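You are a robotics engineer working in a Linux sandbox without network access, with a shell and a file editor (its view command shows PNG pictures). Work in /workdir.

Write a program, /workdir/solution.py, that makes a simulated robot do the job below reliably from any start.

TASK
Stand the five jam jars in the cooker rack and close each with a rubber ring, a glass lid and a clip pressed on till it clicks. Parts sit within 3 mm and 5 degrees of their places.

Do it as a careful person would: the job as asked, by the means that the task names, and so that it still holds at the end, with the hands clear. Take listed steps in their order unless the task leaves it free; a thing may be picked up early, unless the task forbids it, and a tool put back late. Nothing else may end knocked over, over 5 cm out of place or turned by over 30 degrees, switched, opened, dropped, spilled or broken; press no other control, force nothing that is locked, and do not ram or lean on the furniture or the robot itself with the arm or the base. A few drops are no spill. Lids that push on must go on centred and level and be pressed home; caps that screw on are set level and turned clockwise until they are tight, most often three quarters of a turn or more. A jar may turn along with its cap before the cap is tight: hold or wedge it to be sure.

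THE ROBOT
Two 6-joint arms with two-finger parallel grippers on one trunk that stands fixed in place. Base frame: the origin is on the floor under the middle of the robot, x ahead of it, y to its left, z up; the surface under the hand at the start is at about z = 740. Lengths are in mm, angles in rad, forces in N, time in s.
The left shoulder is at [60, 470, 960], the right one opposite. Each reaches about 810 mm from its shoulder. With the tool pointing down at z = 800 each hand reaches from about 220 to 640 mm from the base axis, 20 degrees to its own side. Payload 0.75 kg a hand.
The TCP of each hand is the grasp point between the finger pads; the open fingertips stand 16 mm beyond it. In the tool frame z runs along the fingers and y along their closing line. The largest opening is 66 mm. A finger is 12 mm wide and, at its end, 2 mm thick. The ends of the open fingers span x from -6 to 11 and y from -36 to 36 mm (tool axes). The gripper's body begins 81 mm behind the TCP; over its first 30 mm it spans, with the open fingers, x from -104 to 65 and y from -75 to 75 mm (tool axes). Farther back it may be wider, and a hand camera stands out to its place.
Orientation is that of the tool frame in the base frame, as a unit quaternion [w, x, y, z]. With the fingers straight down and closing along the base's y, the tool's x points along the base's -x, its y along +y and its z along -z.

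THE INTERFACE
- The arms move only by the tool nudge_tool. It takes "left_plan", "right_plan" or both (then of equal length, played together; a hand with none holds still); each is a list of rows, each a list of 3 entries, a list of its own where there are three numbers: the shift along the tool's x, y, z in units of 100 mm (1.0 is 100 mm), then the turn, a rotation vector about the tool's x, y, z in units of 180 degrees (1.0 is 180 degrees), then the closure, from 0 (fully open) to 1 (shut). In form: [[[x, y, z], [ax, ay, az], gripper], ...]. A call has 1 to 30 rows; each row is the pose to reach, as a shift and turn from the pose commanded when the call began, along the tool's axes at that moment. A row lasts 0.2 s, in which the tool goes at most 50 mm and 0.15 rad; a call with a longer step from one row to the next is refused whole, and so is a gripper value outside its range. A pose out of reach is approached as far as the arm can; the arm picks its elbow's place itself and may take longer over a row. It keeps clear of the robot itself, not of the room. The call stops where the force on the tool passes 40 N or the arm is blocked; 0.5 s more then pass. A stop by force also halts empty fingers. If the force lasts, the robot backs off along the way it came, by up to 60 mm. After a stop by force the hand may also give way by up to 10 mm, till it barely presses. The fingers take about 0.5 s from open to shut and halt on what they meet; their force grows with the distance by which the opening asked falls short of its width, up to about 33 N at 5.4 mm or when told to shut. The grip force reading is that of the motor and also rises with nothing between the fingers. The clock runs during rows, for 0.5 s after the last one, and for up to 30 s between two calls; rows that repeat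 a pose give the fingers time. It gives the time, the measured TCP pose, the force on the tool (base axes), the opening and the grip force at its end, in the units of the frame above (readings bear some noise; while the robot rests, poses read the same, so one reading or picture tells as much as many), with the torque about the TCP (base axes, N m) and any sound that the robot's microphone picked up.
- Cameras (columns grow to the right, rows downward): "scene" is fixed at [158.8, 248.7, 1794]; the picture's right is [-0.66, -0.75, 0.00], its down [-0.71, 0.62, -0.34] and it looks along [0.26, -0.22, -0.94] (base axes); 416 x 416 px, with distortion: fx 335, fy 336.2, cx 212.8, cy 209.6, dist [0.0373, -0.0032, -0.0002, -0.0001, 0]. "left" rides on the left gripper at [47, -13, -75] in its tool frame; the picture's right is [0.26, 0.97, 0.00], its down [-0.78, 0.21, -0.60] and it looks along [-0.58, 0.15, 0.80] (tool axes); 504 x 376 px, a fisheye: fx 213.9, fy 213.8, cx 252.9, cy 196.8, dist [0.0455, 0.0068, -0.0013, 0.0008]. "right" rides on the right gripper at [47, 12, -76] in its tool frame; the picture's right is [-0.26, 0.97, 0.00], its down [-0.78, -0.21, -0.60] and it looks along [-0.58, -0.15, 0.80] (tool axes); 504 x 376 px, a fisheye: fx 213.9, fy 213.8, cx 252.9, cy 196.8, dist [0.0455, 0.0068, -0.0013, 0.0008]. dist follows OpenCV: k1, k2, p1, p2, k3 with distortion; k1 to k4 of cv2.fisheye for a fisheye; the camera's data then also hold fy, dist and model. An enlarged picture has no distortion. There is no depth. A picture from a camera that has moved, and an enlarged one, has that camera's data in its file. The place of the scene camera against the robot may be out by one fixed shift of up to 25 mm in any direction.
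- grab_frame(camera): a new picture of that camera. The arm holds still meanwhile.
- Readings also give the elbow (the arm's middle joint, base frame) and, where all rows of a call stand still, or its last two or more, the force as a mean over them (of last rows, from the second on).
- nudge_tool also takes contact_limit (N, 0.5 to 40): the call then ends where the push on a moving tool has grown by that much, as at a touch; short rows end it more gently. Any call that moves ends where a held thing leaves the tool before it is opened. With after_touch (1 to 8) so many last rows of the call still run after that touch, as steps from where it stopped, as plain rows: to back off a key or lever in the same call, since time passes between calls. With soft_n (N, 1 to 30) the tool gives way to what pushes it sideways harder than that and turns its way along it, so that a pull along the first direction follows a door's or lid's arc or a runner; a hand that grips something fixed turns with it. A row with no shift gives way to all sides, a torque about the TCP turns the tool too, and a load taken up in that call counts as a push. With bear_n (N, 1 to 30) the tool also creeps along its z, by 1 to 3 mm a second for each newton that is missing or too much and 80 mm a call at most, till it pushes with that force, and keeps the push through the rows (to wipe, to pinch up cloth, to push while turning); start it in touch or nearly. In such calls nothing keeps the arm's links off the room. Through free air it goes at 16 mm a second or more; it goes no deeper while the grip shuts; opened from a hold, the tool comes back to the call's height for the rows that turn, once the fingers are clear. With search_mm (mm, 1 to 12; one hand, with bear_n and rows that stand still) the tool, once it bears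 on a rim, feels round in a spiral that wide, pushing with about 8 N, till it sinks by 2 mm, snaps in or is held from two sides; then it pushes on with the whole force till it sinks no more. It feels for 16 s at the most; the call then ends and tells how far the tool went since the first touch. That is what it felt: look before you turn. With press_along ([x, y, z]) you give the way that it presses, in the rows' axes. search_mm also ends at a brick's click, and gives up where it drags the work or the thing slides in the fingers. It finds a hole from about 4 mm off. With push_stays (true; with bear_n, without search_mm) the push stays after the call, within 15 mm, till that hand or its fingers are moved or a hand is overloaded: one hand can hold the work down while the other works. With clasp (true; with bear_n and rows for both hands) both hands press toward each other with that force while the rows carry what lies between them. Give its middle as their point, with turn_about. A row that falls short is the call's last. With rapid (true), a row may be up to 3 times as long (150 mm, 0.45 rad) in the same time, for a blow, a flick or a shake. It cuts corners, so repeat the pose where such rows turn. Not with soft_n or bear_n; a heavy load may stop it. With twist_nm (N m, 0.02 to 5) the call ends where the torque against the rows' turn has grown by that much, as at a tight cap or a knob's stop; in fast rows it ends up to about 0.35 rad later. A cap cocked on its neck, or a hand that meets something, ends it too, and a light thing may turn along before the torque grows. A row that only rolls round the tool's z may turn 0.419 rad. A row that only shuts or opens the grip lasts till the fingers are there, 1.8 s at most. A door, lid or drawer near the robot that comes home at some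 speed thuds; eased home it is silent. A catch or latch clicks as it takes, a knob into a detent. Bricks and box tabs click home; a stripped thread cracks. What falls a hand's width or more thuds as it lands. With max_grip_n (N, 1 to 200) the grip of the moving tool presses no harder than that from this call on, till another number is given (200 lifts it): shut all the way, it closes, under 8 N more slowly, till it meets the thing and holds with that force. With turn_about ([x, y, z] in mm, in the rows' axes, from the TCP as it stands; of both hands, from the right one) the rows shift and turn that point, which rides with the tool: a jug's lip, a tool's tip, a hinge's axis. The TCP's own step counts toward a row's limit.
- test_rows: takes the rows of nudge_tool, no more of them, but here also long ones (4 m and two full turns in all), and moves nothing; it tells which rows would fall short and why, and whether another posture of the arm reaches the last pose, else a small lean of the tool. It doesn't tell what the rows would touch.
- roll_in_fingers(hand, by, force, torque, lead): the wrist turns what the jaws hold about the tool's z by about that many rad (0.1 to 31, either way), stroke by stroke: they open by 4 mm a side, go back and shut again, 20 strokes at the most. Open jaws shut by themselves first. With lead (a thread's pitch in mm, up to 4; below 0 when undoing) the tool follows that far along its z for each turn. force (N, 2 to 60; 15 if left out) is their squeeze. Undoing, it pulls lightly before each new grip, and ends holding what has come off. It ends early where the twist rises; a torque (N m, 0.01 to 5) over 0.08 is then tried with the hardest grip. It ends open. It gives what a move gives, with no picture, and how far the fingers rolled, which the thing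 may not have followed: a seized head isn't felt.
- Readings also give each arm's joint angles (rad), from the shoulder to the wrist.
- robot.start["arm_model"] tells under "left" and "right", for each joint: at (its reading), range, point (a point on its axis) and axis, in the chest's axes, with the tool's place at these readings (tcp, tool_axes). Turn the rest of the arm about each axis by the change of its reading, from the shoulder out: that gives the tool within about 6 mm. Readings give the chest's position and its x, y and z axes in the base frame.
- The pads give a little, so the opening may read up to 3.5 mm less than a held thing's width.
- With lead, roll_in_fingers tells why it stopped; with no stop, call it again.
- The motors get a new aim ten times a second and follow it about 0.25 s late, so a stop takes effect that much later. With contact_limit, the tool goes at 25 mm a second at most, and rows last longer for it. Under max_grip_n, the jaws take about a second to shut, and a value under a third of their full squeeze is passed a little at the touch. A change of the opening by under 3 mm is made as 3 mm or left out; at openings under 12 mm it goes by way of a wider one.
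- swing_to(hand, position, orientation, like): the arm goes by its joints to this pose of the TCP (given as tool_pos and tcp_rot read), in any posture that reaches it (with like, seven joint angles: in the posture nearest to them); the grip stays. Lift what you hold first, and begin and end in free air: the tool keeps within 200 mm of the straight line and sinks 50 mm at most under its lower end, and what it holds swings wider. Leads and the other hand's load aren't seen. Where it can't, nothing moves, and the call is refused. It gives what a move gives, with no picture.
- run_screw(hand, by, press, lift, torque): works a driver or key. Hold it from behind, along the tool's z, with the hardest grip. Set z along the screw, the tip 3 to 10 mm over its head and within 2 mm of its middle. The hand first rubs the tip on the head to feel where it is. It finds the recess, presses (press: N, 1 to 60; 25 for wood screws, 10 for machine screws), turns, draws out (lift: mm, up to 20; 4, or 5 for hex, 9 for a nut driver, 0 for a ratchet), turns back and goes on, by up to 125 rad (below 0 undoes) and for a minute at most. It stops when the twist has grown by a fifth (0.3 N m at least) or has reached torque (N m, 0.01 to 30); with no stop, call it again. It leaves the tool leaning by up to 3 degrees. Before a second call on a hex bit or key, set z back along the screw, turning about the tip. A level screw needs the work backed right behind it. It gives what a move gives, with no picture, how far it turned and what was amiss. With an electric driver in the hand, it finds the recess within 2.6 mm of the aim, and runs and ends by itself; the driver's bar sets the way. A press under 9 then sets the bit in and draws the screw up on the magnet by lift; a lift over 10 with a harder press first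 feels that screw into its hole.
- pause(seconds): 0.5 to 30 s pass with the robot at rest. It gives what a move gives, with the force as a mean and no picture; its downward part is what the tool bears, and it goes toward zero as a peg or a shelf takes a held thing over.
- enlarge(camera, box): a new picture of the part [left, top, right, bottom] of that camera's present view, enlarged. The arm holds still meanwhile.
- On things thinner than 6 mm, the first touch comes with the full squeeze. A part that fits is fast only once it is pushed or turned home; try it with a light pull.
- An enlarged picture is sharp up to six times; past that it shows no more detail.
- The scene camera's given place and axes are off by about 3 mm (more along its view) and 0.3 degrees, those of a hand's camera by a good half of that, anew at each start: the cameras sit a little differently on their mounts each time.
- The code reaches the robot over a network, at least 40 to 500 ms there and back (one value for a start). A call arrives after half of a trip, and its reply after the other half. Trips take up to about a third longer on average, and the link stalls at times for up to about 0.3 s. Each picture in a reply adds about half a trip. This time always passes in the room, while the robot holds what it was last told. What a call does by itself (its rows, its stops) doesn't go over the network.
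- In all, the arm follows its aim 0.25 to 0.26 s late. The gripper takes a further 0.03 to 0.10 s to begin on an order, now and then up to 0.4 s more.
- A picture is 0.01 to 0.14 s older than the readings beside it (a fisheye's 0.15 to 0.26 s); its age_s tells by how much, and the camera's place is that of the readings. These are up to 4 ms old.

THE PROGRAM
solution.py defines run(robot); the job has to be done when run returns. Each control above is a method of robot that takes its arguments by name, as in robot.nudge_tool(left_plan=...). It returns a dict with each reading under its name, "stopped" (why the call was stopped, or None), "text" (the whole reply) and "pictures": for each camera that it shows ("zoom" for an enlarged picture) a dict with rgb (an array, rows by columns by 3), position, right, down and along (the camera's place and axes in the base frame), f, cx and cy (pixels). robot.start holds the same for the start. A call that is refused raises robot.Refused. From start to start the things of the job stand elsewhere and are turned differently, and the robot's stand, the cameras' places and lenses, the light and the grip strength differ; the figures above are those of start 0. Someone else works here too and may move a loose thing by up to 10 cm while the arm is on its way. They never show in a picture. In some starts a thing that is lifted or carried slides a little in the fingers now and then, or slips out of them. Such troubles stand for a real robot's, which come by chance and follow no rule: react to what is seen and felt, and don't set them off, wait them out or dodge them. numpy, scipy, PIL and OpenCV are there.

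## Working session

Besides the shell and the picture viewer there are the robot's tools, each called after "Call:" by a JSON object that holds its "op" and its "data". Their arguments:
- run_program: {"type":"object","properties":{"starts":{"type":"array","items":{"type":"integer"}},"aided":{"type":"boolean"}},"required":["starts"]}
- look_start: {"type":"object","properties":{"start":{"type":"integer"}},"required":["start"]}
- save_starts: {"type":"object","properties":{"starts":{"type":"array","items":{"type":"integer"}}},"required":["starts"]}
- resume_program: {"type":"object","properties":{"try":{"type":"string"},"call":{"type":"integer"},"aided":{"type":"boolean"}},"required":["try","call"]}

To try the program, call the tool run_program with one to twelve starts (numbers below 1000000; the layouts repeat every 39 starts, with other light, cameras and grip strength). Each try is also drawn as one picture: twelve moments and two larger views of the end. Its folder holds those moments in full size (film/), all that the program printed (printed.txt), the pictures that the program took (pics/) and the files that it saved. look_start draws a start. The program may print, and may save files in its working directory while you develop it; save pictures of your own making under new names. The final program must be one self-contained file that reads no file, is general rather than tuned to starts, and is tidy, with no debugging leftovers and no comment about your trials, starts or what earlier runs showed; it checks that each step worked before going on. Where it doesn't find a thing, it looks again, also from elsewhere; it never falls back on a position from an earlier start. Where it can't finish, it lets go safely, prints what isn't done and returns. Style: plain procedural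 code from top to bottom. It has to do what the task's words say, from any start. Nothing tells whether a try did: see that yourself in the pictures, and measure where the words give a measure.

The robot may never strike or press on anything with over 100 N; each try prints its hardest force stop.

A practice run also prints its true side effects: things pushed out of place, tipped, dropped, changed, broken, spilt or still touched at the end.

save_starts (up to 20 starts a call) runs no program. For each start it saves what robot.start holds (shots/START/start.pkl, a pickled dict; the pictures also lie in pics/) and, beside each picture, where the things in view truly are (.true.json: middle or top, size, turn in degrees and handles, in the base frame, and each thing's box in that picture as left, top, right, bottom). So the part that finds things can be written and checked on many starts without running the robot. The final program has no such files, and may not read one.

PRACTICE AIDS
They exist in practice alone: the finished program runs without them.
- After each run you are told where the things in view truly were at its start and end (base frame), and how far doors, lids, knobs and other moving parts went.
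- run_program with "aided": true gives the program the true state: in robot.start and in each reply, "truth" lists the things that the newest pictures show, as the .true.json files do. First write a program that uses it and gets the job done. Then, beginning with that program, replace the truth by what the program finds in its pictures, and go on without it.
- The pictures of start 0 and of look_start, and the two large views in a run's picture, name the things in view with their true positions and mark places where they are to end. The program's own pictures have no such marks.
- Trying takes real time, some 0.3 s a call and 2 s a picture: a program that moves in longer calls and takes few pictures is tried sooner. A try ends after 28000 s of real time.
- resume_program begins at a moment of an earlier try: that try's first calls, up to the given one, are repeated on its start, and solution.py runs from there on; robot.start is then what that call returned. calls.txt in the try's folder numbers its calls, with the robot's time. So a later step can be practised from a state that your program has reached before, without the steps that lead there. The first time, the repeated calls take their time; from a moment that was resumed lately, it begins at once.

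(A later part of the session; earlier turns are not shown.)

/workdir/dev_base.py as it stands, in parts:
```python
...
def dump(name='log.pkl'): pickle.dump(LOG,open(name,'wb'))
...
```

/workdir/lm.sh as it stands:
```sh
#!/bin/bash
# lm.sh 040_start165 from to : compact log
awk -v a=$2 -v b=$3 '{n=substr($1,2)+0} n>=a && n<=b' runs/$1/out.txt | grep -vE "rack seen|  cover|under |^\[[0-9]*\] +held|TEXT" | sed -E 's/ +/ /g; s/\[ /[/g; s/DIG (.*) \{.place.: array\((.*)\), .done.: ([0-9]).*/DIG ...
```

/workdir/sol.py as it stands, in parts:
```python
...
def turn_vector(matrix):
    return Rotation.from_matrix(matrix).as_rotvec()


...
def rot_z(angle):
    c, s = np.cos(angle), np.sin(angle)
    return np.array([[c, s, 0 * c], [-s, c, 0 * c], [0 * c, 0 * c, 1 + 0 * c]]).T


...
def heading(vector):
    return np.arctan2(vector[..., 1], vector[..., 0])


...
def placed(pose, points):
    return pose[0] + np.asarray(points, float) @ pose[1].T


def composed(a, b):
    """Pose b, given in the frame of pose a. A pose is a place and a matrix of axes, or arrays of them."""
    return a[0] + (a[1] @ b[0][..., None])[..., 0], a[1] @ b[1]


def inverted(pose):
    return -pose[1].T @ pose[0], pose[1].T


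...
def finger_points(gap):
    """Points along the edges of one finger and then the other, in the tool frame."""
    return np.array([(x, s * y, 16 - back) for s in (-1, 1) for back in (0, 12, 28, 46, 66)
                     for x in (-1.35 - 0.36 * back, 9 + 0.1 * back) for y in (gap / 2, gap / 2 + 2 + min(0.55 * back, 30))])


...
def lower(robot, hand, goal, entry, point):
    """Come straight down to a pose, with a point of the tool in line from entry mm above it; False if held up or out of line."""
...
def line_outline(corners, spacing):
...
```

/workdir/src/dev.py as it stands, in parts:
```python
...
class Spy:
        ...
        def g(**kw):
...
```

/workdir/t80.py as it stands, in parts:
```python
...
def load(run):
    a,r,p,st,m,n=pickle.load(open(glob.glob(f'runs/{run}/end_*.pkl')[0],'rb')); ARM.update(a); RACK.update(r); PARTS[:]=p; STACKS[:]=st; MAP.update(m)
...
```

View /workdir/v/a.png

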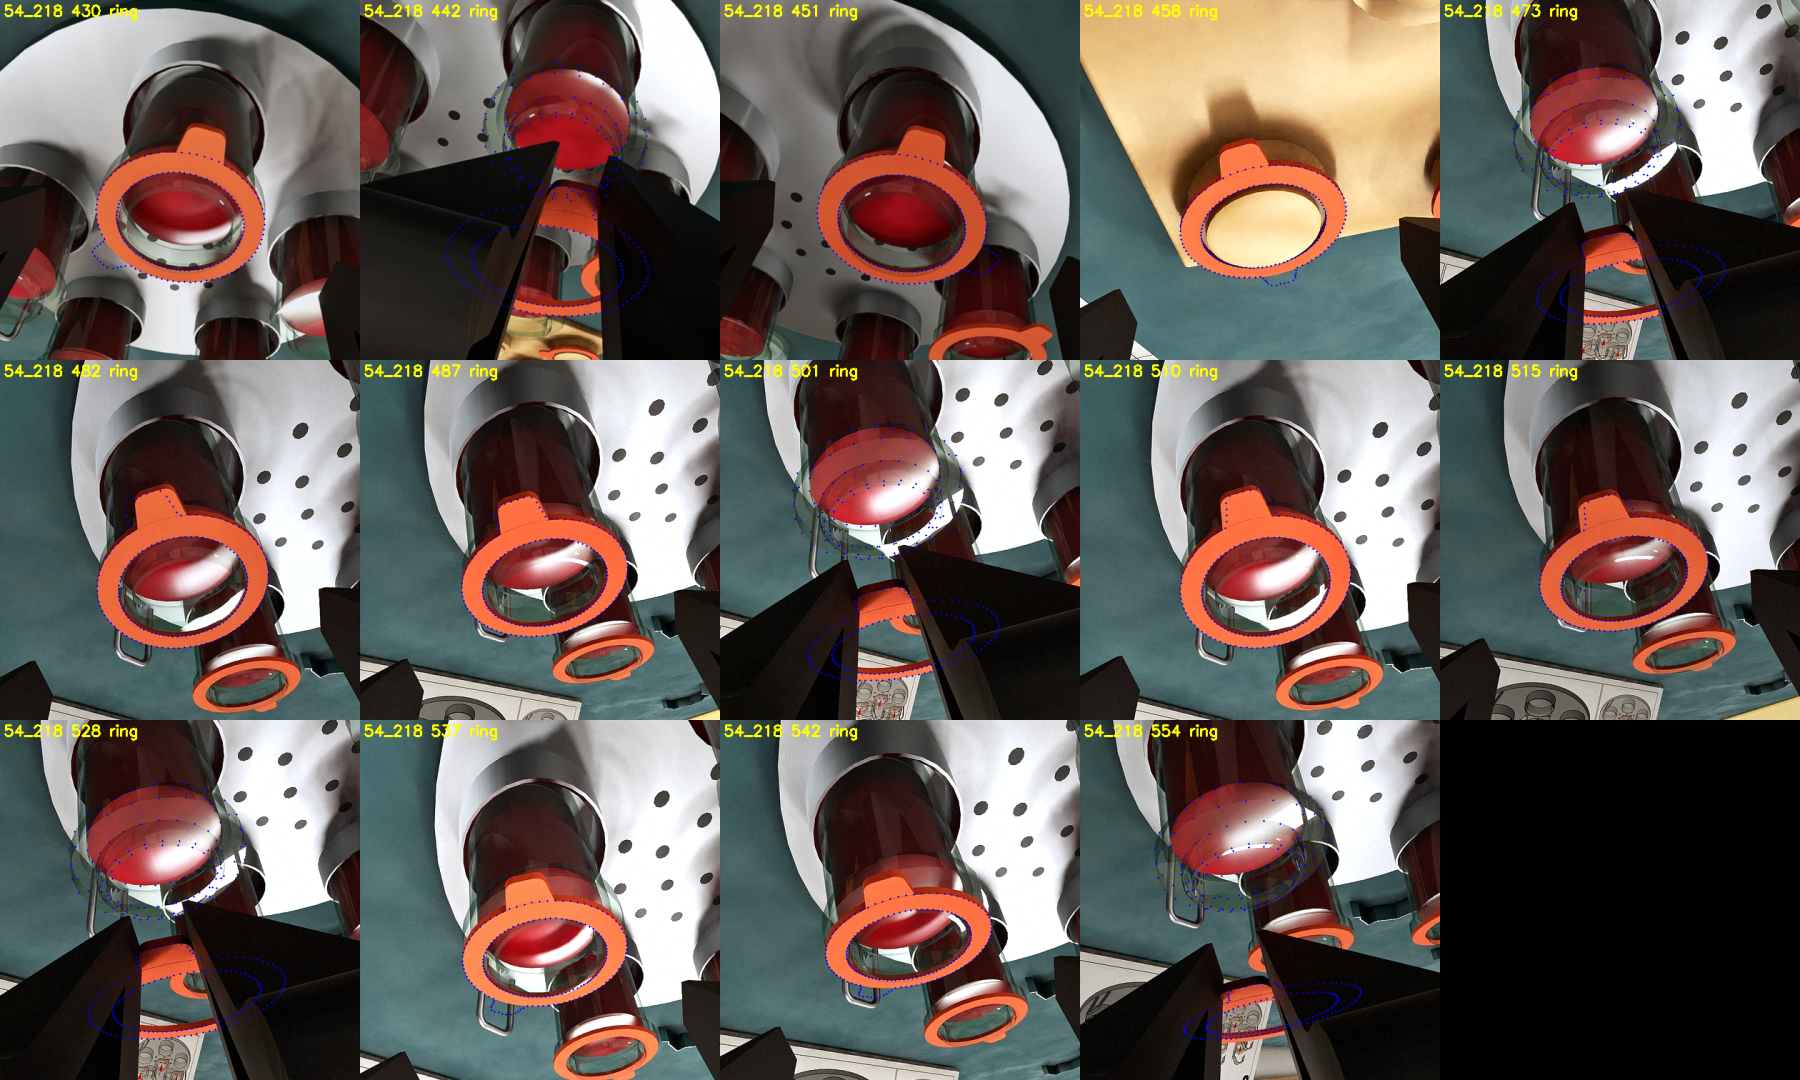

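```bash
cd /workdir && awk '{n=substr($1,2)+0} n>=451 && n<=705' runs/054_start218/out.txt | grep -E "held|under|down|MOVE" | sed -E 's/ +/ /g' | cut -c1-130; cat runs/054_start218/printed.txt | head -20; ls runs | tail -130 | tr '\n' ' '; cat t89.py
```

```text
[451] MOVE ring right 32 32 2.62 [ 615.6 -237.4 760. ] -> [524.8 84.4 808. ] seat
[473] held ring 0.89 [-1. -0.1 0.3] deg [ 0.6 -0.9 0.2]
[473] under jar 0.86 [-0.4 -0. 0. ] deg [0. 0. 0.]
[478] down True miss [-0. -0.8 -0.5] F [-3.9 -3.6 1.6] 11.8
[482] MOVE ring right 32 32 2.25 [523.4 82.2 811.1] -> [524.8 84.4 808. ] seat
[501] held ring 0.9 [-0.5 -1. -0.4] deg [ 0.2 -0.5 0.1]
[501] under jar 0.82 [-0.8 -0.9 0. ] deg [0. 0. 0.]
[506] down True miss [-1.4 -0.5 -1.7] F [-5. -4.7 0.9] 11.8
[510] MOVE ring right 32 32 2.26 [523.3 82.2 811. ] -> [524.8 84.4 808. ] seat
[528] held ring 0.94 [-0.5 -0.4 -0.3] deg [-0.2 -0.7 0.2]
[528] under jar 0.86 [-0.6 -0.8 0. ] deg [0. 0. 0.]
[533] down True miss [1.5 2.1 4.8] F [1. 1. 1.8] 11.8
[537] MOVE ring right 43 32 2.02 [525.2 84.3 810.9] -> [524.8 84.4 808. ] seat
[554] held ring 0.76 [-2.5 -0.3 -1.2] deg [-0.5 -1.5 2.2]
[554] under jar 0.87 [-1. -1.3 0. ] deg [0. 0. 0.]
[560] down True miss [ 0.1 -1.6 -2.5] F [-4.2 -4.2 2.7] 10.7
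[564] MOVE ring right 43 32 2.32 [523.7 79.5 812. ] -> [524.8 84.4 808. ] seat
[584] held ring 0.89 [ 1.1 -0.2 -0.4] deg [-0.5 1.6 -0.9]
[584] under jar 0.86 [-0.7 -0.8 0. ] deg [0. 0. 0.]
[589] down True miss [ 1.4 -0.7 1.8] F [-2.2 -1.3 3.2] 12.2
[593] MOVE ring right 43 32 3.07 [523.9 80.8 811.8] -> [524.8 84.4 808. ] seat
[623] MOVE ring left 8 17 17.32 [485.2 128.3 747.7] -> [590. 400. 746.] relay
[647] MOVE ring right 43 32 4.35 [637.4 -67.4 760. ] -> [524.8 84.4 808. ] seat
[669] held ring 0.93 [-0.4 -0.5 -0.1] deg [ 0.4 -0.8 0.2]
[669] under jar 0.9 [-2.7 0.1 0. ] deg [0. 0. 0.]
[674] down True miss [-0.5 0. 1.3] F [0.1 0.5 2.4] 11.8
[678] MOVE ring right 43 32 3.82 [521.4 82.7 811.8] -> [524.8 84.4 808. ] seat
[696] held ring 0.9 [-0. -0.7 0.3] deg [ 1. -0.5 -0.7]
[696] under jar 0.87 [-1.4 0.4 0. ] deg [0. 0. 0.]
[701] down True miss [-0.1 -0.3 0.1] F [-2.4 -1.9 1.5] 11.1
[705] MOVE ring right 32 32 1.93 [522. 81.2 812.3] -> [408.2 172.8 808. ] seat
Not done: the place near x 522, y 84 lacks its lid, clip.
029_start43 029_start44 029_start47 029_start50 029_start53 029_start56 029_start57 029_start58 033_start118 033_start119 033_start158 033_start173 033_start86 033_start91 034_start42 035_start43 036_start17 037_start118 037_start119 037_start127 037_start158 037_start173 037_start86 037_start91 037_start96 038_start120 038_start121 038_start122 038_start125 038_start130 038_start135 038_start157 038_start197 039_start123 039_start124 039_start126 039_start128 039_start129 039_start131 039_start132 039_start133 040_start160 040_start161 040_start162 040_start163 040_start164 040_start165 041_start166 041_start167 041_start168 041_start169 041_start170 041_start171 042_start234 042_start235 042_start236 042_start237 042_start238 042_start239 042_start240 042_start241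 042_start242 042_start243 043_start241 044_start158 044_start159 044_start168 044_start169 044_start172 044_start173 044_start174 044_start175 045_start276 045_start278 045_start281 045_start284 045_start285 045_start286 045_start288 045_start289 045_start290 045_start291 046_start20 046_start21 046_start22 046_start23 046_start24 046_start25 046_start26 046_start27 046_start28 047_start23 048_start23 049_start315 049_start321 049_start324 049_start59 049_start60 049_start62 050_start315 050_start321 050_start324 050_start59 050_start60 050_start62 051_start321 051_start59 051_start62 052_start101 052_start140 052_start179 052_start42 052_start45 052_start47 052_start48 052_start51 053_start41 053_start61 053_start63 053_start66 054_start218 054_start40 054_start43 054_start44 054_start46 054_start49 054_start50 054_start52 054_start81 054_start87 import glob,re,sys,pickle,numpy as np
np.set_printoptions(precision=1,suppress=True,linewidth=200)
def nums(s): return [float(x) for x in re.findall(r'-?\d+\.?\d*',s)]
for pat in sys.argv[1:]:
    rows=[]; und={}
    for d in sorted(glob.glob(f'runs/{pat}_start*')):
        mv=None
        for l in open(d+'/out.txt'):
            if 'MOVE ' in l and 'NO MOVE' not in l and 'BOARD' not in l: t=l.split(); mv=(t[2],t[3],int(t[4]),int(t[5]),nums(l.split('[')[2].split(']')[0]))
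            if 'grip ring' in l and mv and mv[3]==32:
                n=nums(l); rows.append((mv[4][2],mv[2],n[1],*n[2:5],d[5:],n[0]))
            m=re.search(r'under (\w+) ([\d.]+)',l)
            if m: und.setdefault(m[1],[]).append(float(m[2]))
    for name,lo,hi in (('jar',800,830),('stand',755,770)):
        z=np.array([r[5] for r in rows if lo<r[0]<hi]); print(pat,name,len(z),'z pct',np.percentile(z,[0,2,10,50,90,100]),'<-3:',(z<-3).sum(), 'gap',np.percentile([r[2] for r in rows if lo<r[0]<hi],[2,10,50,90]))
    print([ (r[6],r[7],r[1],r[2],r[5]) for r in rows if r[0]>800 and r[5]<-2.5])
    print({k:(len(v),np.percentile(v,[0,1,5,50]).round(2).tolist()) for k,v in und.items()})
```

```bash
cd /workdir && ./lm.sh 054_start52 280 720 150
```

```text
[286] sight ring 1.04 [0.1 0.4 -0.7] deg [0. 0. 0.]
[293] gentle 13.1
[294] grip ring 12.0 miss [1.9 1.5 3.5] F [-2.2 -1.4 1.2] 13.18
[297] STOP stopped (right hand): the held thing left the tool; the commanded pose is now the measured one
[297] PUT FAILED 0.0
[302] stray 0.81 [699.3 -218.3 741.1]
[308] sight ring 1.01 [1.4 0.7 0.3] deg [0. 0. 0.]
[311] MOVE ring right 32 32 3.35 [547.9 -371.5 760. ] -> [521.2 59.8 808. ] seat
[315] sight ring 1.05 [-0.2 -0.4 -0.4] deg [0. 0. 0.]
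[322] gentle 12.3
[323] grip ring 11.4 miss [-0.4 0. -1.3] F [-0.2 -0.2 0.8] 12.73
[326] STOP stopped (right hand): the held thing left the tool; the commanded pose is now the measured one
[326] PUT FAILED 0.0
[331] stray 0.0 None
[334] stray 0.29 [523.1 82.4 810.5]
[337] stray 0.87 [534.7 144. 746.8]
[345] sight ring 1.02 [3.4 4.9 -7.1] deg [0. 0. 0.]
[345] MOVE ring left 0 32 3.87 [538. 149. 739.7] -> [521.2 59.8 808. ] seat
[349] sight ring 1.01 [-1. 0.2 0.6] deg [0. 0. 0.]
[356] grip ring 0.0 miss [4.2 -2.2 4.8] F [6.2 -3.8 -2.5] 0.0
[356] NOT GRIPPED [4.2 -2.2 4.8] F [6.2 -3.8 -2.5]
[363] stray 0.97 [536.9 149.2 740.6]
[369] sight ring 1.02 [0.4 -0.2 0.2] deg [0. 0. 0.]
[374] MOVE ring right 8 32 4.14 [616.8 -237.3 760. ] -> [427.9 -52.6 808. ] seat
[378] sight ring 1.04 [0.4 0.2 -0.3] deg [0. 0. 0.]
[384] gentle 13.0
[385] grip ring 12.2 miss [-0.1 0.2 -2.1] F [0.1 0.2 0.8] 12.9
[397] down True miss [1.1 1.6 3. ] F [0.7 0.5 6.1] 12.2
[401] sight ring 1.02 [-0.2 -0.2 0.1] deg [0. 0. 0.]
[401] MOVE ring left 43 32 2.26 [427.1 -52.9 808.1] -> [521.2 59.8 808. ] seat
[408] sight ring 1.05 [0. -0.1 0.5] deg [0. 0. 0.]
[415] grip ring 10.7 miss [-1. 0.2 -0.3] F [-0.2 1.8 1.7] 12.56
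[428] down True miss [0.3 -0.3 1.2] F [-3.4 1.2 2.1] 10.7
[432] sight ring 0.98 [2.9 4.2 4.4] deg [-8.4 5.3 0.3]
[432] MOVE ring left 20 32 1.62 [524. 63.8 812.4] -> [521.2 59.8 808. ] seat
[437] sight ring 0.97 [-0.5 -0.1 -0.3] deg [-8.5 5.5 0.2]
[444] grip ring 12.0 miss [-1. -0.2 -3. ] F [1. -0.4 2.9] 12.77
[444] NOT GRIPPED [-1. -0.2 -3. ] F [1. -0.4 2.9]
[451] stray 0.97 [523.9 62.4 811.2]
[457] sight ring 1.02 [-0.7 0.9 1.4] deg [0. 0. 0.]
[462] MOVE ring left 43 32 2.7 [523.2 63.2 812.6] -> [521.2 59.8 808. ] seat
[468] sight ring 0.99 [0.1 -0.4 -0.5] deg [-8.7 4.7 0.2]
[474] NOT GRIPPED [3.4 -1.7 5. ] F [-2.9 0.5 1.5]
[483] MOVE ring left 8 32 2.48 [523.4 62.8 812.1] -> [521.2 59.8 808. ] seat
[489] sight ring 0.97 [0.1 -0.4 -0.2] deg [-8.9 4.6 0.1]
[499] grip ring 12.2 miss [-0.4 0. -2.9] F [-2.2 1. 1.2] 12.67
[499] NOT GRIPPED [-0.4 0. -2.9] F [-2.2 1. 1.2]
[506] stray 0.97 [525. 61. 809.4]
[512] sight ring 1.02 [-1.2 1.4 2.7] deg [0. 0. 0.]
[517] MOVE ring left 43 49 4.83 [523.8 62.4 812.1] -> [521.2 59.8 808. ] seat
[523] sight ring 0.99 [0.2 -0.7 0. ] deg [-8. 4.6 0.1]
[531] grip ring 0.0 miss [0.4 -0.1 -3.8] F [-5.4 2.1 1.2] 12.81
[531] NOT GRIPPED [0.4 -0.1 -3.8] F [-5.4 2.1 1.2]
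[538] stray 0.97 [522.2 56.2 805.8]
[544] sight ring 1.02 [-0.6 0.8 0.6] deg [0. 0. 0.]
[549] MOVE ring left 43 42 4.37 [521.5 57. 806.5] -> [569.2 -16.5 808. ] seat
[555] sight ring 1.04 [-0.2 0.2 1.7] deg [0. 0. 0.]
[564] grip ring 10.1 miss [1.1 0.9 -0.4] F [-1.6 1.1 2.3] 12.51
[575] down True miss [0. -1.2 3.1] F [-1.4 -0.5 3. ] 10.0
[579] sight ring 0.98 [0.4 3.9 4.1] deg [-8.9 0.7 0.2]
[579] MOVE ring left 20 32 3.45 [569.6 -13.1 812.1] -> [569.2 -16.5 808. ] seat
[584] sight ring 0.98 [-0.4 -0.2 -0.2] deg [-8.9 0.8 -0. ]
[591] grip ring 12.5 miss [0. -0.6 -0. ] F [-1.1 1.1 2.9] 13.12
[603] down True miss [0.1 -0.7 2.2] F [0.7 -0.5 1.5] 12.3
[607] sight ring 1.02 [0.9 -0.5 0.1] deg [0. 0. 0.]
[607] MOVE ring right 20 32 0.68 [629.5 -408.9 760. ] -> [435.1 36.1 808. ] seat
[614] sight ring 1.04 [-0.2 0.1 -0.2] deg [0. 0. 0.]
[621] gentle 13.4
[622] grip ring 12.5 miss [0.3 -0.4 -0.8] F [0.1 0.5 1.9] 13.04
[633] down True miss [-0.1 -1.1 2. ] F [-1.9 -3. 2.8] 12.5
[637] sight ring 1.04 [-1.1 3.3 0.3] deg [0. 0. 0.]
[637] MOVE ring right 8 32 0.71 [541.5 -286.2 760. ] -> [511.5 -84.1 808. ] seat
[642] sight ring 1.02 [-0.1 0.1 -0.3] deg [0. 0. 0.]
[649] gentle 13.0
[650] grip ring 12.3 miss [-0.2 0.8 -0.8] F [0.1 0.1 1.2] 13.07
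[662] down True miss [1.6 1.6 4.2] F [-0.1 0.9 3.7] 12.3
[666] sight ring 1.02 [1. 0.9 0.4] deg [0. 0. 0.]
[666] MOVE ring left 0 32 7.24 [537.3 149.1 740.8] -> [521.2 59.8 808. ] seat
[673] sight ring 1.01 [0.2 0. -0.3] deg [0. 0. 0.]
[679] grip ring 12.3 miss [1.2 -0.6 2. ] F [-2.2 1.5 3.9] 12.3
[690] down True miss [-1. 1.3 -0.5] F [5.8 -3.2 6.3] 12.3
[694] sight ring 1.02 [0.5 0.3 -0.3] deg [0. 0. 0.]
[694] MOVE ring left 20 32 0.36 [521.7 58.7 807.7] -> [427.9 -52.6 808. ] seat
[699] sight ring 1.02 [-0.2 0.1 0.2] deg [0. 0. 0.]
[706] grip ring 12.1 miss [-0.1 1. -0.3] F [-0.8 0.8 2.5] 12.55
[709] STOP stopped (left hand): the held thing left the tool; the commanded pose is now the measured one
[709] PUT FAILED 0.0
[714] stray 0.94 [504.5 -18. 743.5]
```

```bash
cd /workdir && cat > t93.py <<'E'
import glob,re,sys,pickle,numpy as np
from sol import *
np.set_printoptions(precision=1,suppress=True,linewidth=200)
def nums(s): return [float(x) for x in re.findall(r'-?\d+\.?\d*',s)]
rows=[]
for d in sorted(glob.glob('runs/0[345][0-9]_start*')):
    try: V=pickle.load(open(d+'/views.pkl','rb'))
    except Exception: continue
    held={v['call']:n for v in V for n in v.get('notes',[]) if n[1]=='ring' and n[0].lower().startswith('held')}
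    mv=None; h=None; dn=None; g=None
    for l in open(d+'/out.txt'):
        if not l.startswith('['): continue
        n=nums(l)
        if 'MOVE ' in l and 'NO MOVE' not in l and 'BOARD' not in l:
            t=l.split(); h=dn=None
            try: mv=(t[2],t[3],int(t[4]),int(t[5]),nums(l.split('[')[2].split(']')[0]))
            except Exception: mv=None
        if 'grip ring' in l: g=n
        if 'held ring' in l and int(n[0]) in held: h=held[int(n[0])]; hq=n[1]
        if 'down True' in l and h: dn=n
        if 'sight ring' in l and dn and mv:
            A=rot_z(heading(h[4][1][:,0]))
            off=np.array(n[2:5]); tilt=np.hypot(n[5],n[6])
            rows.append(dict(run=d[5:],call=int(n[0]),hand=mv[1],lean=mv[2],gap0=mv[3],src=mv[4][2],off=off@A,miss=np.array(dn[1:4])@A,tilt=tilt,cock=tilt>4 or off[2]>2.5,corr=(h[2][0]-h[4][0])@A,hq=hq,gap=dn[-1],grip=g[-1],
               pitch=np.degrees(turn_vector(A.T@h[2][1]))))
            dn=None
pickle.dump(rows,open('ringputs.pkl','wb'))
print(len(rows),sum(r['cock'] for r in rows))
for grp,sel in (('old',lambda r:r['run']<'047'),('new',lambda r:r['run']>='052')):
  for lean in sorted({r['lean'] for r in rows}):
    R=[r for r in rows if r['lean']==lean and sel(r)]
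    if R: print(grp,lean,len(R),'cocked',sum(r['cock'] for r in R),'off-miss',np.mean([r['off']-r['miss'] for r in R],0),'miss',np.mean([r['miss'] for r in R],0),np.std([r['miss'] for r in R],0),'corr',np.mean([r['corr'] for r in R],0),np.std([r['corr'] for r in R],0),'gap',np.mean([r['gap'] for r in R]).round(1))
for r in rows:
    if r['cock'] and r['run']>='040': print(r['run'],r['call'],r['hand'],r['lean'],round(r['src']),'off',r['off'],'miss',r['miss'],'corr',r['corr'],r['hq'],r['gap'],r['grip'],r['pitch'])
E
OMP_NUM_THREADS=1 timeout 550 python3 t93.py
```

```text
644 51
old -12 9 cocked 8 off-miss [-0.9  0.2  2.1] miss [ 0.1 -0.2  0.9] [0.5 0.5 0.6] corr [ 1.9 -0.2  0.3] [0.3 1.2 0.1] gap 12.0
old 0 61 cocked 3 off-miss [-0.1 -0.1 -1. ] miss [-0.4 -0.   1.2] [0.7 0.6 1.6] corr [-0.1 -0.3  0.1] [1.  1.  0.5] gap 12.3
old 8 79 cocked 2 off-miss [ 0.4 -0.  -1.6] miss [-0.4 -0.1  1.8] [0.7 0.8 1.4] corr [0.8 0.1 0.2] [0.4 0.6 0.4] gap 12.3
old 20 222 cocked 6 off-miss [ 0.2  0.  -1.7] miss [-0.5 -0.1  2. ] [0.8 0.8 1.4] corr [ 0.4 -0.1  0.1] [0.5 0.7 0.3] gap 12.1
old 32 98 cocked 10 off-miss [ 0.6 -0.1 -0.9] miss [-0.2  0.1  1.2] [0.8 0.6 1.6] corr [ 0.8 -0.2 -0.1] [1.  0.9 0.5] gap 11.8
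old 43 17 cocked 2 off-miss [0.6 0.2 0.3] miss [ 0.2 -0.   0.3] [0.5 0.6 1.2] corr [ 0.4 -0.4  0.1] [0.6 0.8 0.8] gap 11.9
new 0 4 cocked 0 off-miss [-0.2 -0.2  0.3] miss [ 0.4 -0.1 -0.2] [0.7 0.5 0.4] corr [-0.8 -0.   0.2] [1.3 0.8 0.4] gap 12.4
new 8 14 cocked 1 off-miss [ 0.2 -0.1 -1.6] miss [-0.4 -0.1  2. ] [0.8 0.8 1.3] corr [0.4 0.3 0.2] [0.6 0.7 0.3] gap 12.3
new 20 67 cocked 1 off-miss [ 0.1 -0.1 -2.6] miss [-0.7 -0.1  2.2] [0.8 0.8 1.5] corr [ 0.7 -0.2  0. ] [0.6 0.6 0.3] gap 12.0
new 32 30 cocked 6 off-miss [ 0.7  0.1 -1.9] miss [-0.2 -0.1  1.1] [1.  0.6 1.7] corr [ 0.7 -0.5 -0.1] [0.8 0.7 0.5] gap 11.8
new 43 16 cocked 9 off-miss [ 2.  -0.1  1.6] miss [0.1 0.1 0.8] [0.7 0.7 1.7] corr [ 0.1 -0.2  0.3] [0.7 0.7 0.8] gap 11.4
040_start160 880 right -12 740 off [-0.8  1.   3.5] miss [0.4 0.5 1.7] corr [ 2.  -0.4  0.5] 0.94 12.0 12.92 [0.5 0.  0.2]
040_start164 464 right 32 808 off [2.8 1.5 2.4] miss [ 0.7  0.7 -0.5] corr [ 0.2 -1.5 -0.3] 0.81 10.6 12.96 [ 0.1 -0.6  1.2]
041_start167 333 right 43 760 off [0.5 0.5 2.6] miss [0.4 0.8 2.1] corr [ 0.4 -0.7 -0.1] 0.91 12.3 13.08 [0.5 0.3 0.7]
041_start167 1025 right 43 740 off [3.6 0.1 3.3] miss [ 0.8 -0.5  2.4] corr [ 1.6 -0.3  0.5] 0.65 10.9 13.15 [ 1.1 -0.1 -1. ]
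041_start167 1240 left 32 740 off [ 2.9 -0.9  2.3] miss [ 1.3 -0.2 -0.3] corr [ 2.4 -0.6  0.7] 0.69 11.2 12.79 [-0.9  0.7  0.3]
041_start168 593 right 20 760 off [-0.4  1.   3.1] miss [-0.8  1.3  4. ] corr [0.3 0.4 0.2] 0.83 12.5 13.34 [ 0.1  0.3 -0.4]
041_start168 2392 right 32 740 off [-0.1 -0.2  1.8] miss [1.4 0.8 4.5] corr [ 2.8 -0.4  0.7] 0.83 11.5 13.09 [0.7 0.2 0.1]
041_start169 2004 left 32 741 off [1.1 0.1 2. ] miss [0.5 0.1 0.6] corr [ 2.8 -0.7  0.6] 0.87 11.5 12.88 [-0.2 -0.2  0.2]
041_start170 883 right -12 741 off [-1.5 -1.   3.4] miss [-0.5 -1.2  1.8] corr [1.9 0.4 0.2] 0.88 11.9 12.61 [ 0.1 -0.4 -1.2]
041_start171 632 right -12 740 off [ 0.1 -0.2  3.2] miss [0.8 0.  0.9] corr [ 1.7 -0.1 -0. ] 0.96 11.9 12.72 [ 0.  -0.7 -0.4]
042_start235 408 right 8 760 off [-1.4  1.9  4.1] miss [-1.   1.7  4.7] corr [ 1.3 -1.1  0.6] 0.69 12.2 13.04 [-0.2  1.2  0.7]
042_start237 326 left 20 808 off [-6.2 -0.7  4.4] miss [-2.5 -0.8  5. ] corr [0.6 0.5 0.1] 0.92 9.8 12.24 [-0.3 -0.  -0.8]
042_start237 596 right 32 760 off [-0.2 -3.9  4. ] miss [-1.9 -0.7  4.9] corr [-0.2  1.6 -0.8] 0.74 12.3 13.34 [-1.2 -1.4 -1.2]
044_start159 477 left 32 808 off [ 1.9 -0.9  3.1] miss [ 0.9 -1.5 -1.1] corr [ 0.6  1.1 -0.1] 0.85 11.2 12.4 [-0.9  0.5 -0.6]
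044_start174 2194 left 0 741 off [-5.1 -9.4  3.5] miss [-1.  -0.4  2.7] corr [-0.4 -1.3  0.4] 0.47 11.2 11.5 [-0.4  0.9  1.8]
045_start278 1318 right 8 760 off [-6.4 -0.6  4.2] miss [-2.  -0.5  4.3] corr [ 0.5  0.7 -0.1] 0.86 10.8 13.02 [-0.2 -0.1 -1.5]
045_start284 373 right 32 760 off [ 3.4 -2.7  4.1] miss [-0.5  0.5  3.3] corr [-1.6  0.2  1.1] 0.83 9.9 12.9 [ 0.8 -0.6  0.8]
045_start284 719 right 20 760 off [-0.8  0.5  3. ] miss [-1.5  0.6  4.4] corr [ 0.2 -0.7  0.1] 0.89 12.5 13.26 [0.  0.1 0.4]
045_start284 774 right 0 741 off [-2.9 -1.4  3.8] miss [-2.4 -1.1  3.7] corr [-0.1 -0.3 -0.1] 0.84 12.5 12.5 [ 0.2 -0.1 -0.8]
045_start285 370 right 0 746 off [-3.3 -2.8  3.8] miss [-1.5 -1.2  1.9] corr [ 0.6  0.7 -0.6] 0.61 10.1 12.53 [ 0.  -1.1 -1.1]
046_start21 352 right 20 760 off [ 0.6 -0.   2.3] miss [ 0.9 -0.1  2.7] corr [-0.   0.2  0.5] 0.94 12.6 12.89 [0.3 1.1 0.2]
046_start21 384 left 20 810 off [ 3.4 -1.4  4.1] miss [ 2.1  1.  -1.1] corr [ 0.   0.  -0.9] 0.71 10.4 12.45 [ 0.5 -1.8  0.3]
046_start21 471 left 20 808 off [ 3.4 -0.9  3.6] miss [-0.2 -1.1  0.3] corr [-1.6  0.3  0.9] 0.87 11.2 12.41 [-0.4  0.5 -0.6]
046_start22 319 right 32 760 off [2.3 0.6 3.2] miss [0.1 0.6 0. ] corr [-0.1 -0.  -0.6] 0.94 11.3 12.76 [-1.5 -1.3 -0.8]
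050_start321 1107 left 21 806 off [3.8 0.4 4.1] miss [1.1 1.2 1.6] corr [-2.1  0.   0.1] 0.74 11.8 12.32 [-0.1 -1.3 -0.5]
050_start324 957 left 43 808 off [ 3.7 -1.7  4.5] miss [ 0.1 -0.2  1.9] corr [-0.3  1.8  1.7] 0.76 10.1 12.79 [-1.   2.  -1.5]
050_start59 522 right 43 761 off [4.1 0.4 3.4] miss [ 0.5 -1.1  0.9] corr [ 1.  -0.7 -0.2] 0.77 10.9 13.21 [-0.5  1.2  0.4]
052_start101 587 right 43 760 off [ 2.4 -0.1  3.1] miss [-0.1 -0.4  2. ] corr [0.6 0.1 0.4] 0.91 11.2 12.79 [ 0.6  0.9 -0.4]
052_start140 592 right 43 760 off [ 3.  -0.7  3.7] miss [-0.4 -0.4  1.6] corr [0.2 0.1 0.4] 0.9 10.4 12.75 [0.9 1.4 0.5]
052_start179 514 right 43 760 off [3.6 0.7 4.2] miss [ 0.5  0.4 -0.2] corr [-1.2 -0.3  1.6] 0.89 11.3 12.89 [1.  0.4 0.4]
052_start42 467 left 32 808 off [2.2 0.2 3.9] miss [0.4 0.3 0. ] corr [ 1.1 -0.2 -0.6] 0.84 10.3 12.15 [0.1 0.3 0.5]
052_start42 1016 left 32 764 off [  0.2   0.5 -41.8] miss [ 0.2 -0.1 -0.9] corr [ 1.8 -0.8  0.6] 0.92 11.8 12.31 [-0.6 -0.1  0.3]
052_start48 587 right 32 760 off [3.9 1.6 4.2] miss [-1.   1.   1.4] corr [-1.9 -1.2  0.1] 0.7 9.9 13.84 [ 0.8 -1.6  1.3]
052_start48 618 left 8 812 off [ 1.4 -1.8  2.8] miss [0.2 1.5 0.8] corr [-1.2  2.   0.4] 0.62 12.2 12.61 [-1.   0.4 -1.7]
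054_start218 482 right 32 760 off [2.3 0.2 3.1] miss [ 0.7  0.4 -0.5] corr [ 0.6 -0.8  0.3] 0.89 11.8 13.33 [0.8 1.3 0.2]
054_start218 510 right 32 811 off [1.5 0.  3. ] miss [ 1.1 -1.  -1.7] corr [ 1.1  0.1 -0.4] 0.9 11.8 13.41 [0.4 0.7 0.1]
054_start218 537 right 32 811 off [-1.1  0.5  2.9] miss [-2.6  0.3  4.8] corr [ 0.6 -0.3 -0.3] 0.94 11.8 12.87 [0.8 0.1 0.2]
054_start218 564 right 43 811 off [3.1 1.8 4. ] miss [ 1.3  0.9 -2.5] corr [ 1.5 -2.  -1.2] 0.76 10.7 12.8 [1.6 0.5 2.3]
054_start218 593 right 43 812 off [2.5 1.3 3.8] miss [-0.1  1.6  1.8] corr [-0.3  1.  -0.4] 0.89 12.2 13.74 [-0.8 -1.2 -0.9]
054_start218 678 right 43 760 off [1.9 0.4 3.8] miss [ 0.2 -0.4  1.3] corr [ 0.6 -0.1 -0.1] 0.93 11.8 13.51 [0.8 1.1 0.2]
054_start218 705 right 43 812 off [3.7 0.6 4.3] miss [0.3 0.1 0.1] corr [0.6 0.3 0.3] 0.9 11.1 13.11 [ 0.1  1.3 -0.7]
054_start52 432 left 43 808 off [ 4.2 -2.9  4.4] miss [-0.3 -0.3  1.2] corr [-0.9  1.1  2.2] 0.56 10.7 12.56 [-1.6  0.7 -1.2]
054_start52 579 left 43 806 off [ 3.7 -1.4  4.1] miss [-1.2  0.3  3.1] corr [ 0.1 -0.2  0.2] 0.83 10.0 12.51 [0.1 1.  1. ]
054_start87 398 right 20 760 off [-1.4 -0.6  3.8] miss [-2.2 -0.5  4.6] corr [0.4 0.3 0. ] 0.94 12.4 12.77 [0.1 0.4 0.1]
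```

```bash
cd /workdir && cat > t94.py <<'E'
import glob,re,sys,pickle,numpy as np
from sol import *
np.set_printoptions(precision=2,suppress=True,linewidth=200)
def nums(s): return [float(x) for x in re.findall(r'-?\d+\.?\d*',s)]
rows=[]
for d in sorted(glob.glob('runs/0[45][0-9]_start*')):
    if d[5:8] in('050','051','049','047','048'): continue
    try: V=pickle.load(open(d+'/views.pkl','rb'))
    except Exception: continue
    held={v['call']:(n,v['tool'],v['gap']) for v in V for n in v.get('notes',[]) if n[1]=='ring' and n[0].lower().startswith('held')}
    mv=None; h=None; dn=None; g=None; gentle=np.nan
    for l in open(d+'/out.txt'):
        if not l.startswith('['): continue
        n=nums(l)
        if 'MOVE ' in l and 'NO MOVE' not in l and 'BOARD' not in l:
            t=l.split(); h=dn=None; gentle=np.nan
            try: mv=(t[2],t[3],int(t[4]),int(t[5]),nums(l.split('[')[2].split(']')[0]))
            except Exception: mv=None
        if 'gentle' in l: gentle=n[1]
        if 'grip ring' in l: g=n
        if 'held ring' in l and int(n[0]) in held and h is None: h=held[int(n[0])]; hq=n[1]
        if 'down True' in l and h: dn=n
        if 'sight ring' in l and dn and mv:
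            nt,tool,gap=h
            A=rot_z(heading(nt[4][1][:,0]))
            shifted_=composed(inverted(tool),nt[4]); seen=composed(inverted(tool),nt[2])
            pick=composed(shifted_,(np.array([-(gap-g[-1])/0.4,0,0]),np.eye(3)))
            off=np.array(n[2:5]); tilt=np.hypot(n[5],n[6])
            rows.append(dict(run=d[5:],call=int(n[0]),hand=mv[1],lean=mv[2],gap0=mv[3],src=mv[4][2],off=off@A,miss=np.array(dn[1:4])@A,tilt=tilt,cock=tilt>4 or off[2]>2.5,hq=hq,gap=gap,gentle=gentle,g1=g[1],grip=g[-1],pick=pick,shifted=shifted_,seen=seen))
            dn=None
pickle.dump(rows,open('ringputs.pkl','wb'))
E
OMP_NUM_THREADS=1 timeout 550 python3 t94.py; cat > t95.py <<'E'
import pickle,numpy as np
from sol import *
np.set_printoptions(precision=2,suppress=True,linewidth=200)
rows=pickle.load(open('ringputs.pkl','rb'))
edge=line_outline(finger_points(0)[[4,0,2,6]],0.1)[0]*[1,0,1]
def contact(held,lo=0,hi=2):
    p=placed(inverted(held),edge); ins=p[(p[:,2]>lo)&(p[:,2]<hi)]
    return ins[:,0].min() if len(ins) else np.nan
for grp,sel in (('old',lambda r:r['run']<'047'),('new',lambda r:r['run']>='052')):
 for name,lo,hi in (('stand',755,770),('jar',800,830),('ground',735,750)):
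  for lean in sorted({r['lean'] for r in rows}):
    R=[r for r in rows if r['lean']==lean and sel(r) and lo<r['src']<hi]
    if len(R)>2:
        c=np.array([contact(r['pick']) for r in R]); s=np.array([contact(r['seen']) for r in R]); gap=np.array([r['gap'] for r in R]); g1=np.array([r['g1'] for r in R]); ge=np.array([r['gentle'] for r in R])
        ok=np.isfinite(c)&np.isfinite(s)
        f=lambda x:'%.2f±%.2f'%(np.nanmedian(x),1.48*np.nanmedian(abs(x-np.nanmedian(x))))
        print(grp,name,lean,len(R),'cock',sum(r['cock'] for r in R),'contact@pick',f(c),'gentle+.4c',f(ge+.4*(c-27.1)),'g1+.4c',f(g1+.4*(c-27.1)),'| seen contact',f(s),'gap',f(gap),'gap+.4s',f(gap+.4*(s-27.1)), 'nan',(~ok).sum())
E
OMP_NUM_THREADS=1 timeout 550 python3 t95.py 2>&1 | grep -v Warn | grep -v "f=lambda"
```

```text
old stand 8 41 cock 2 contact@pick 26.10±0.54 gentle+.4c nan±nan g1+.4c 12.06±0.18 | seen contact 26.50±0.51 gap 12.50±0.15 gap+.4s 12.18±0.18 nan 0
old stand 20 107 cock 3 contact@pick 26.11±0.73 gentle+.4c nan±nan g1+.4c 12.04±0.25 | seen contact 27.18±0.41 gap 12.50±0.15 gap+.4s 12.44±0.14 nan 0
old stand 32 39 cock 3 contact@pick 26.34±0.86 gentle+.4c nan±nan g1+.4c 11.87±0.37 | seen contact 28.08±0.64 gap 12.20±0.15 gap+.4s 12.56±0.13 nan 0
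old stand 43 7 cock 1 contact@pick 26.75±0.40 gentle+.4c nan±nan g1+.4c 12.08±0.18 | seen contact 28.06±0.25 gap 12.20±0.00 gap+.4s 12.63±0.17 nan 0
old jar 8 6 cock 0 contact@pick 26.38±0.53 gentle+.4c nan±nan g1+.4c 12.05±0.08 | seen contact 27.13±0.62 gap 12.30±0.22 gap+.4s 12.47±0.24 nan 0
old jar 20 51 cock 3 contact@pick 26.65±0.97 gentle+.4c nan±nan g1+.4c 11.61±0.48 | seen contact 28.92±1.33 gap 11.60±0.59 gap+.4s 12.40±0.19 nan 0
old jar 32 11 cock 2 contact@pick 27.09±0.38 gentle+.4c nan±nan g1+.4c 11.50±0.74 | seen contact 29.26±1.07 gap 11.50±0.44 gap+.4s 12.47±0.15 nan 0
old jar 43 5 cock 0 contact@pick 26.87±0.73 gentle+.4c nan±nan g1+.4c 12.11±0.16 | seen contact 28.55±0.58 gap 12.20±0.15 gap+.4s 12.52±0.38 nan 0
old ground -12 3 cock 3 contact@pick 28.08±0.34 gentle+.4c nan±nan g1+.4c 12.50±0.01 | seen contact 27.89±0.57 gap 12.10±0.15 gap+.4s 12.37±0.07 nan 0
old ground 0 56 cock 3 contact@pick 26.97±0.62 gentle+.4c nan±nan g1+.4c 12.31±0.31 | seen contact 27.42±0.78 gap 12.40±0.15 gap+.4s 12.53±0.29 nan 0
old ground 20 8 cock 0 contact@pick 27.73±2.35 gentle+.4c nan±nan g1+.4c 12.25±0.21 | seen contact 27.67±0.91 gap 12.15±0.37 gap+.4s 12.40±0.09 nan 0
old ground 32 18 cock 3 contact@pick 28.14±0.75 gentle+.4c nan±nan g1+.4c 12.02±0.18 | seen contact 28.43±0.60 gap 11.50±0.44 gap+.4s 11.98±0.14 nan 0
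new stand 8 12 cock 0 contact@pick 26.48±0.52 gentle+.4c 12.92±0.51 g1+.4c 12.11±0.34 | seen contact 26.80±0.45 gap 12.35±0.30 gap+.4s 12.20±0.11 nan 0
new stand 20 43 cock 1 contact@pick 26.03±0.83 gentle+.4c 12.84±0.29 g1+.4c 11.87±0.31 | seen contact 27.19±0.55 gap 12.40±0.15 gap+.4s 12.38±0.15 nan 0
new stand 32 23 cock 3 contact@pick 26.06±1.33 gentle+.4c 12.67±0.36 g1+.4c 11.68±0.35 | seen contact 28.12±0.76 gap 12.20±0.30 gap+.4s 12.49±0.17 nan 0
new stand 43 11 cock 4 contact@pick 25.61±1.39 gentle+.4c 12.50±0.90 g1+.4c 11.50±0.77 | seen contact 29.08±2.42 gap 11.80±0.59 gap+.4s 12.68±0.45 nan 0
new jar 20 22 cock 0 contact@pick 27.54±1.33 gentle+.4c 12.30±0.12 g1+.4c 11.63±0.49 | seen contact 29.01±1.10 gap 11.45±0.37 gap+.4s 12.18±0.27 nan 0
new jar 32 7 cock 3 contact@pick 27.02±1.33 gentle+.4c 11.80±0.41 g1+.4c 11.67±0.39 | seen contact 29.00±0.42 gap 11.80±0.59 gap+.4s 12.59±0.15 nan 0
new jar 43 5 cock 5 contact@pick 28.58±1.21 gentle+.4c nan±nan g1+.4c 11.54±0.34 | seen contact 32.46±3.50 gap 10.70±0.59 gap+.4s 13.09±0.26 nan 0
new ground 0 4 cock 0 contact@pick 26.64±0.87 gentle+.4c 12.54±0.00 g1+.4c 12.37±0.20 | seen contact 27.26±0.31 gap 12.45±0.15 gap+.4s 12.51±0.27 nan 0
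```

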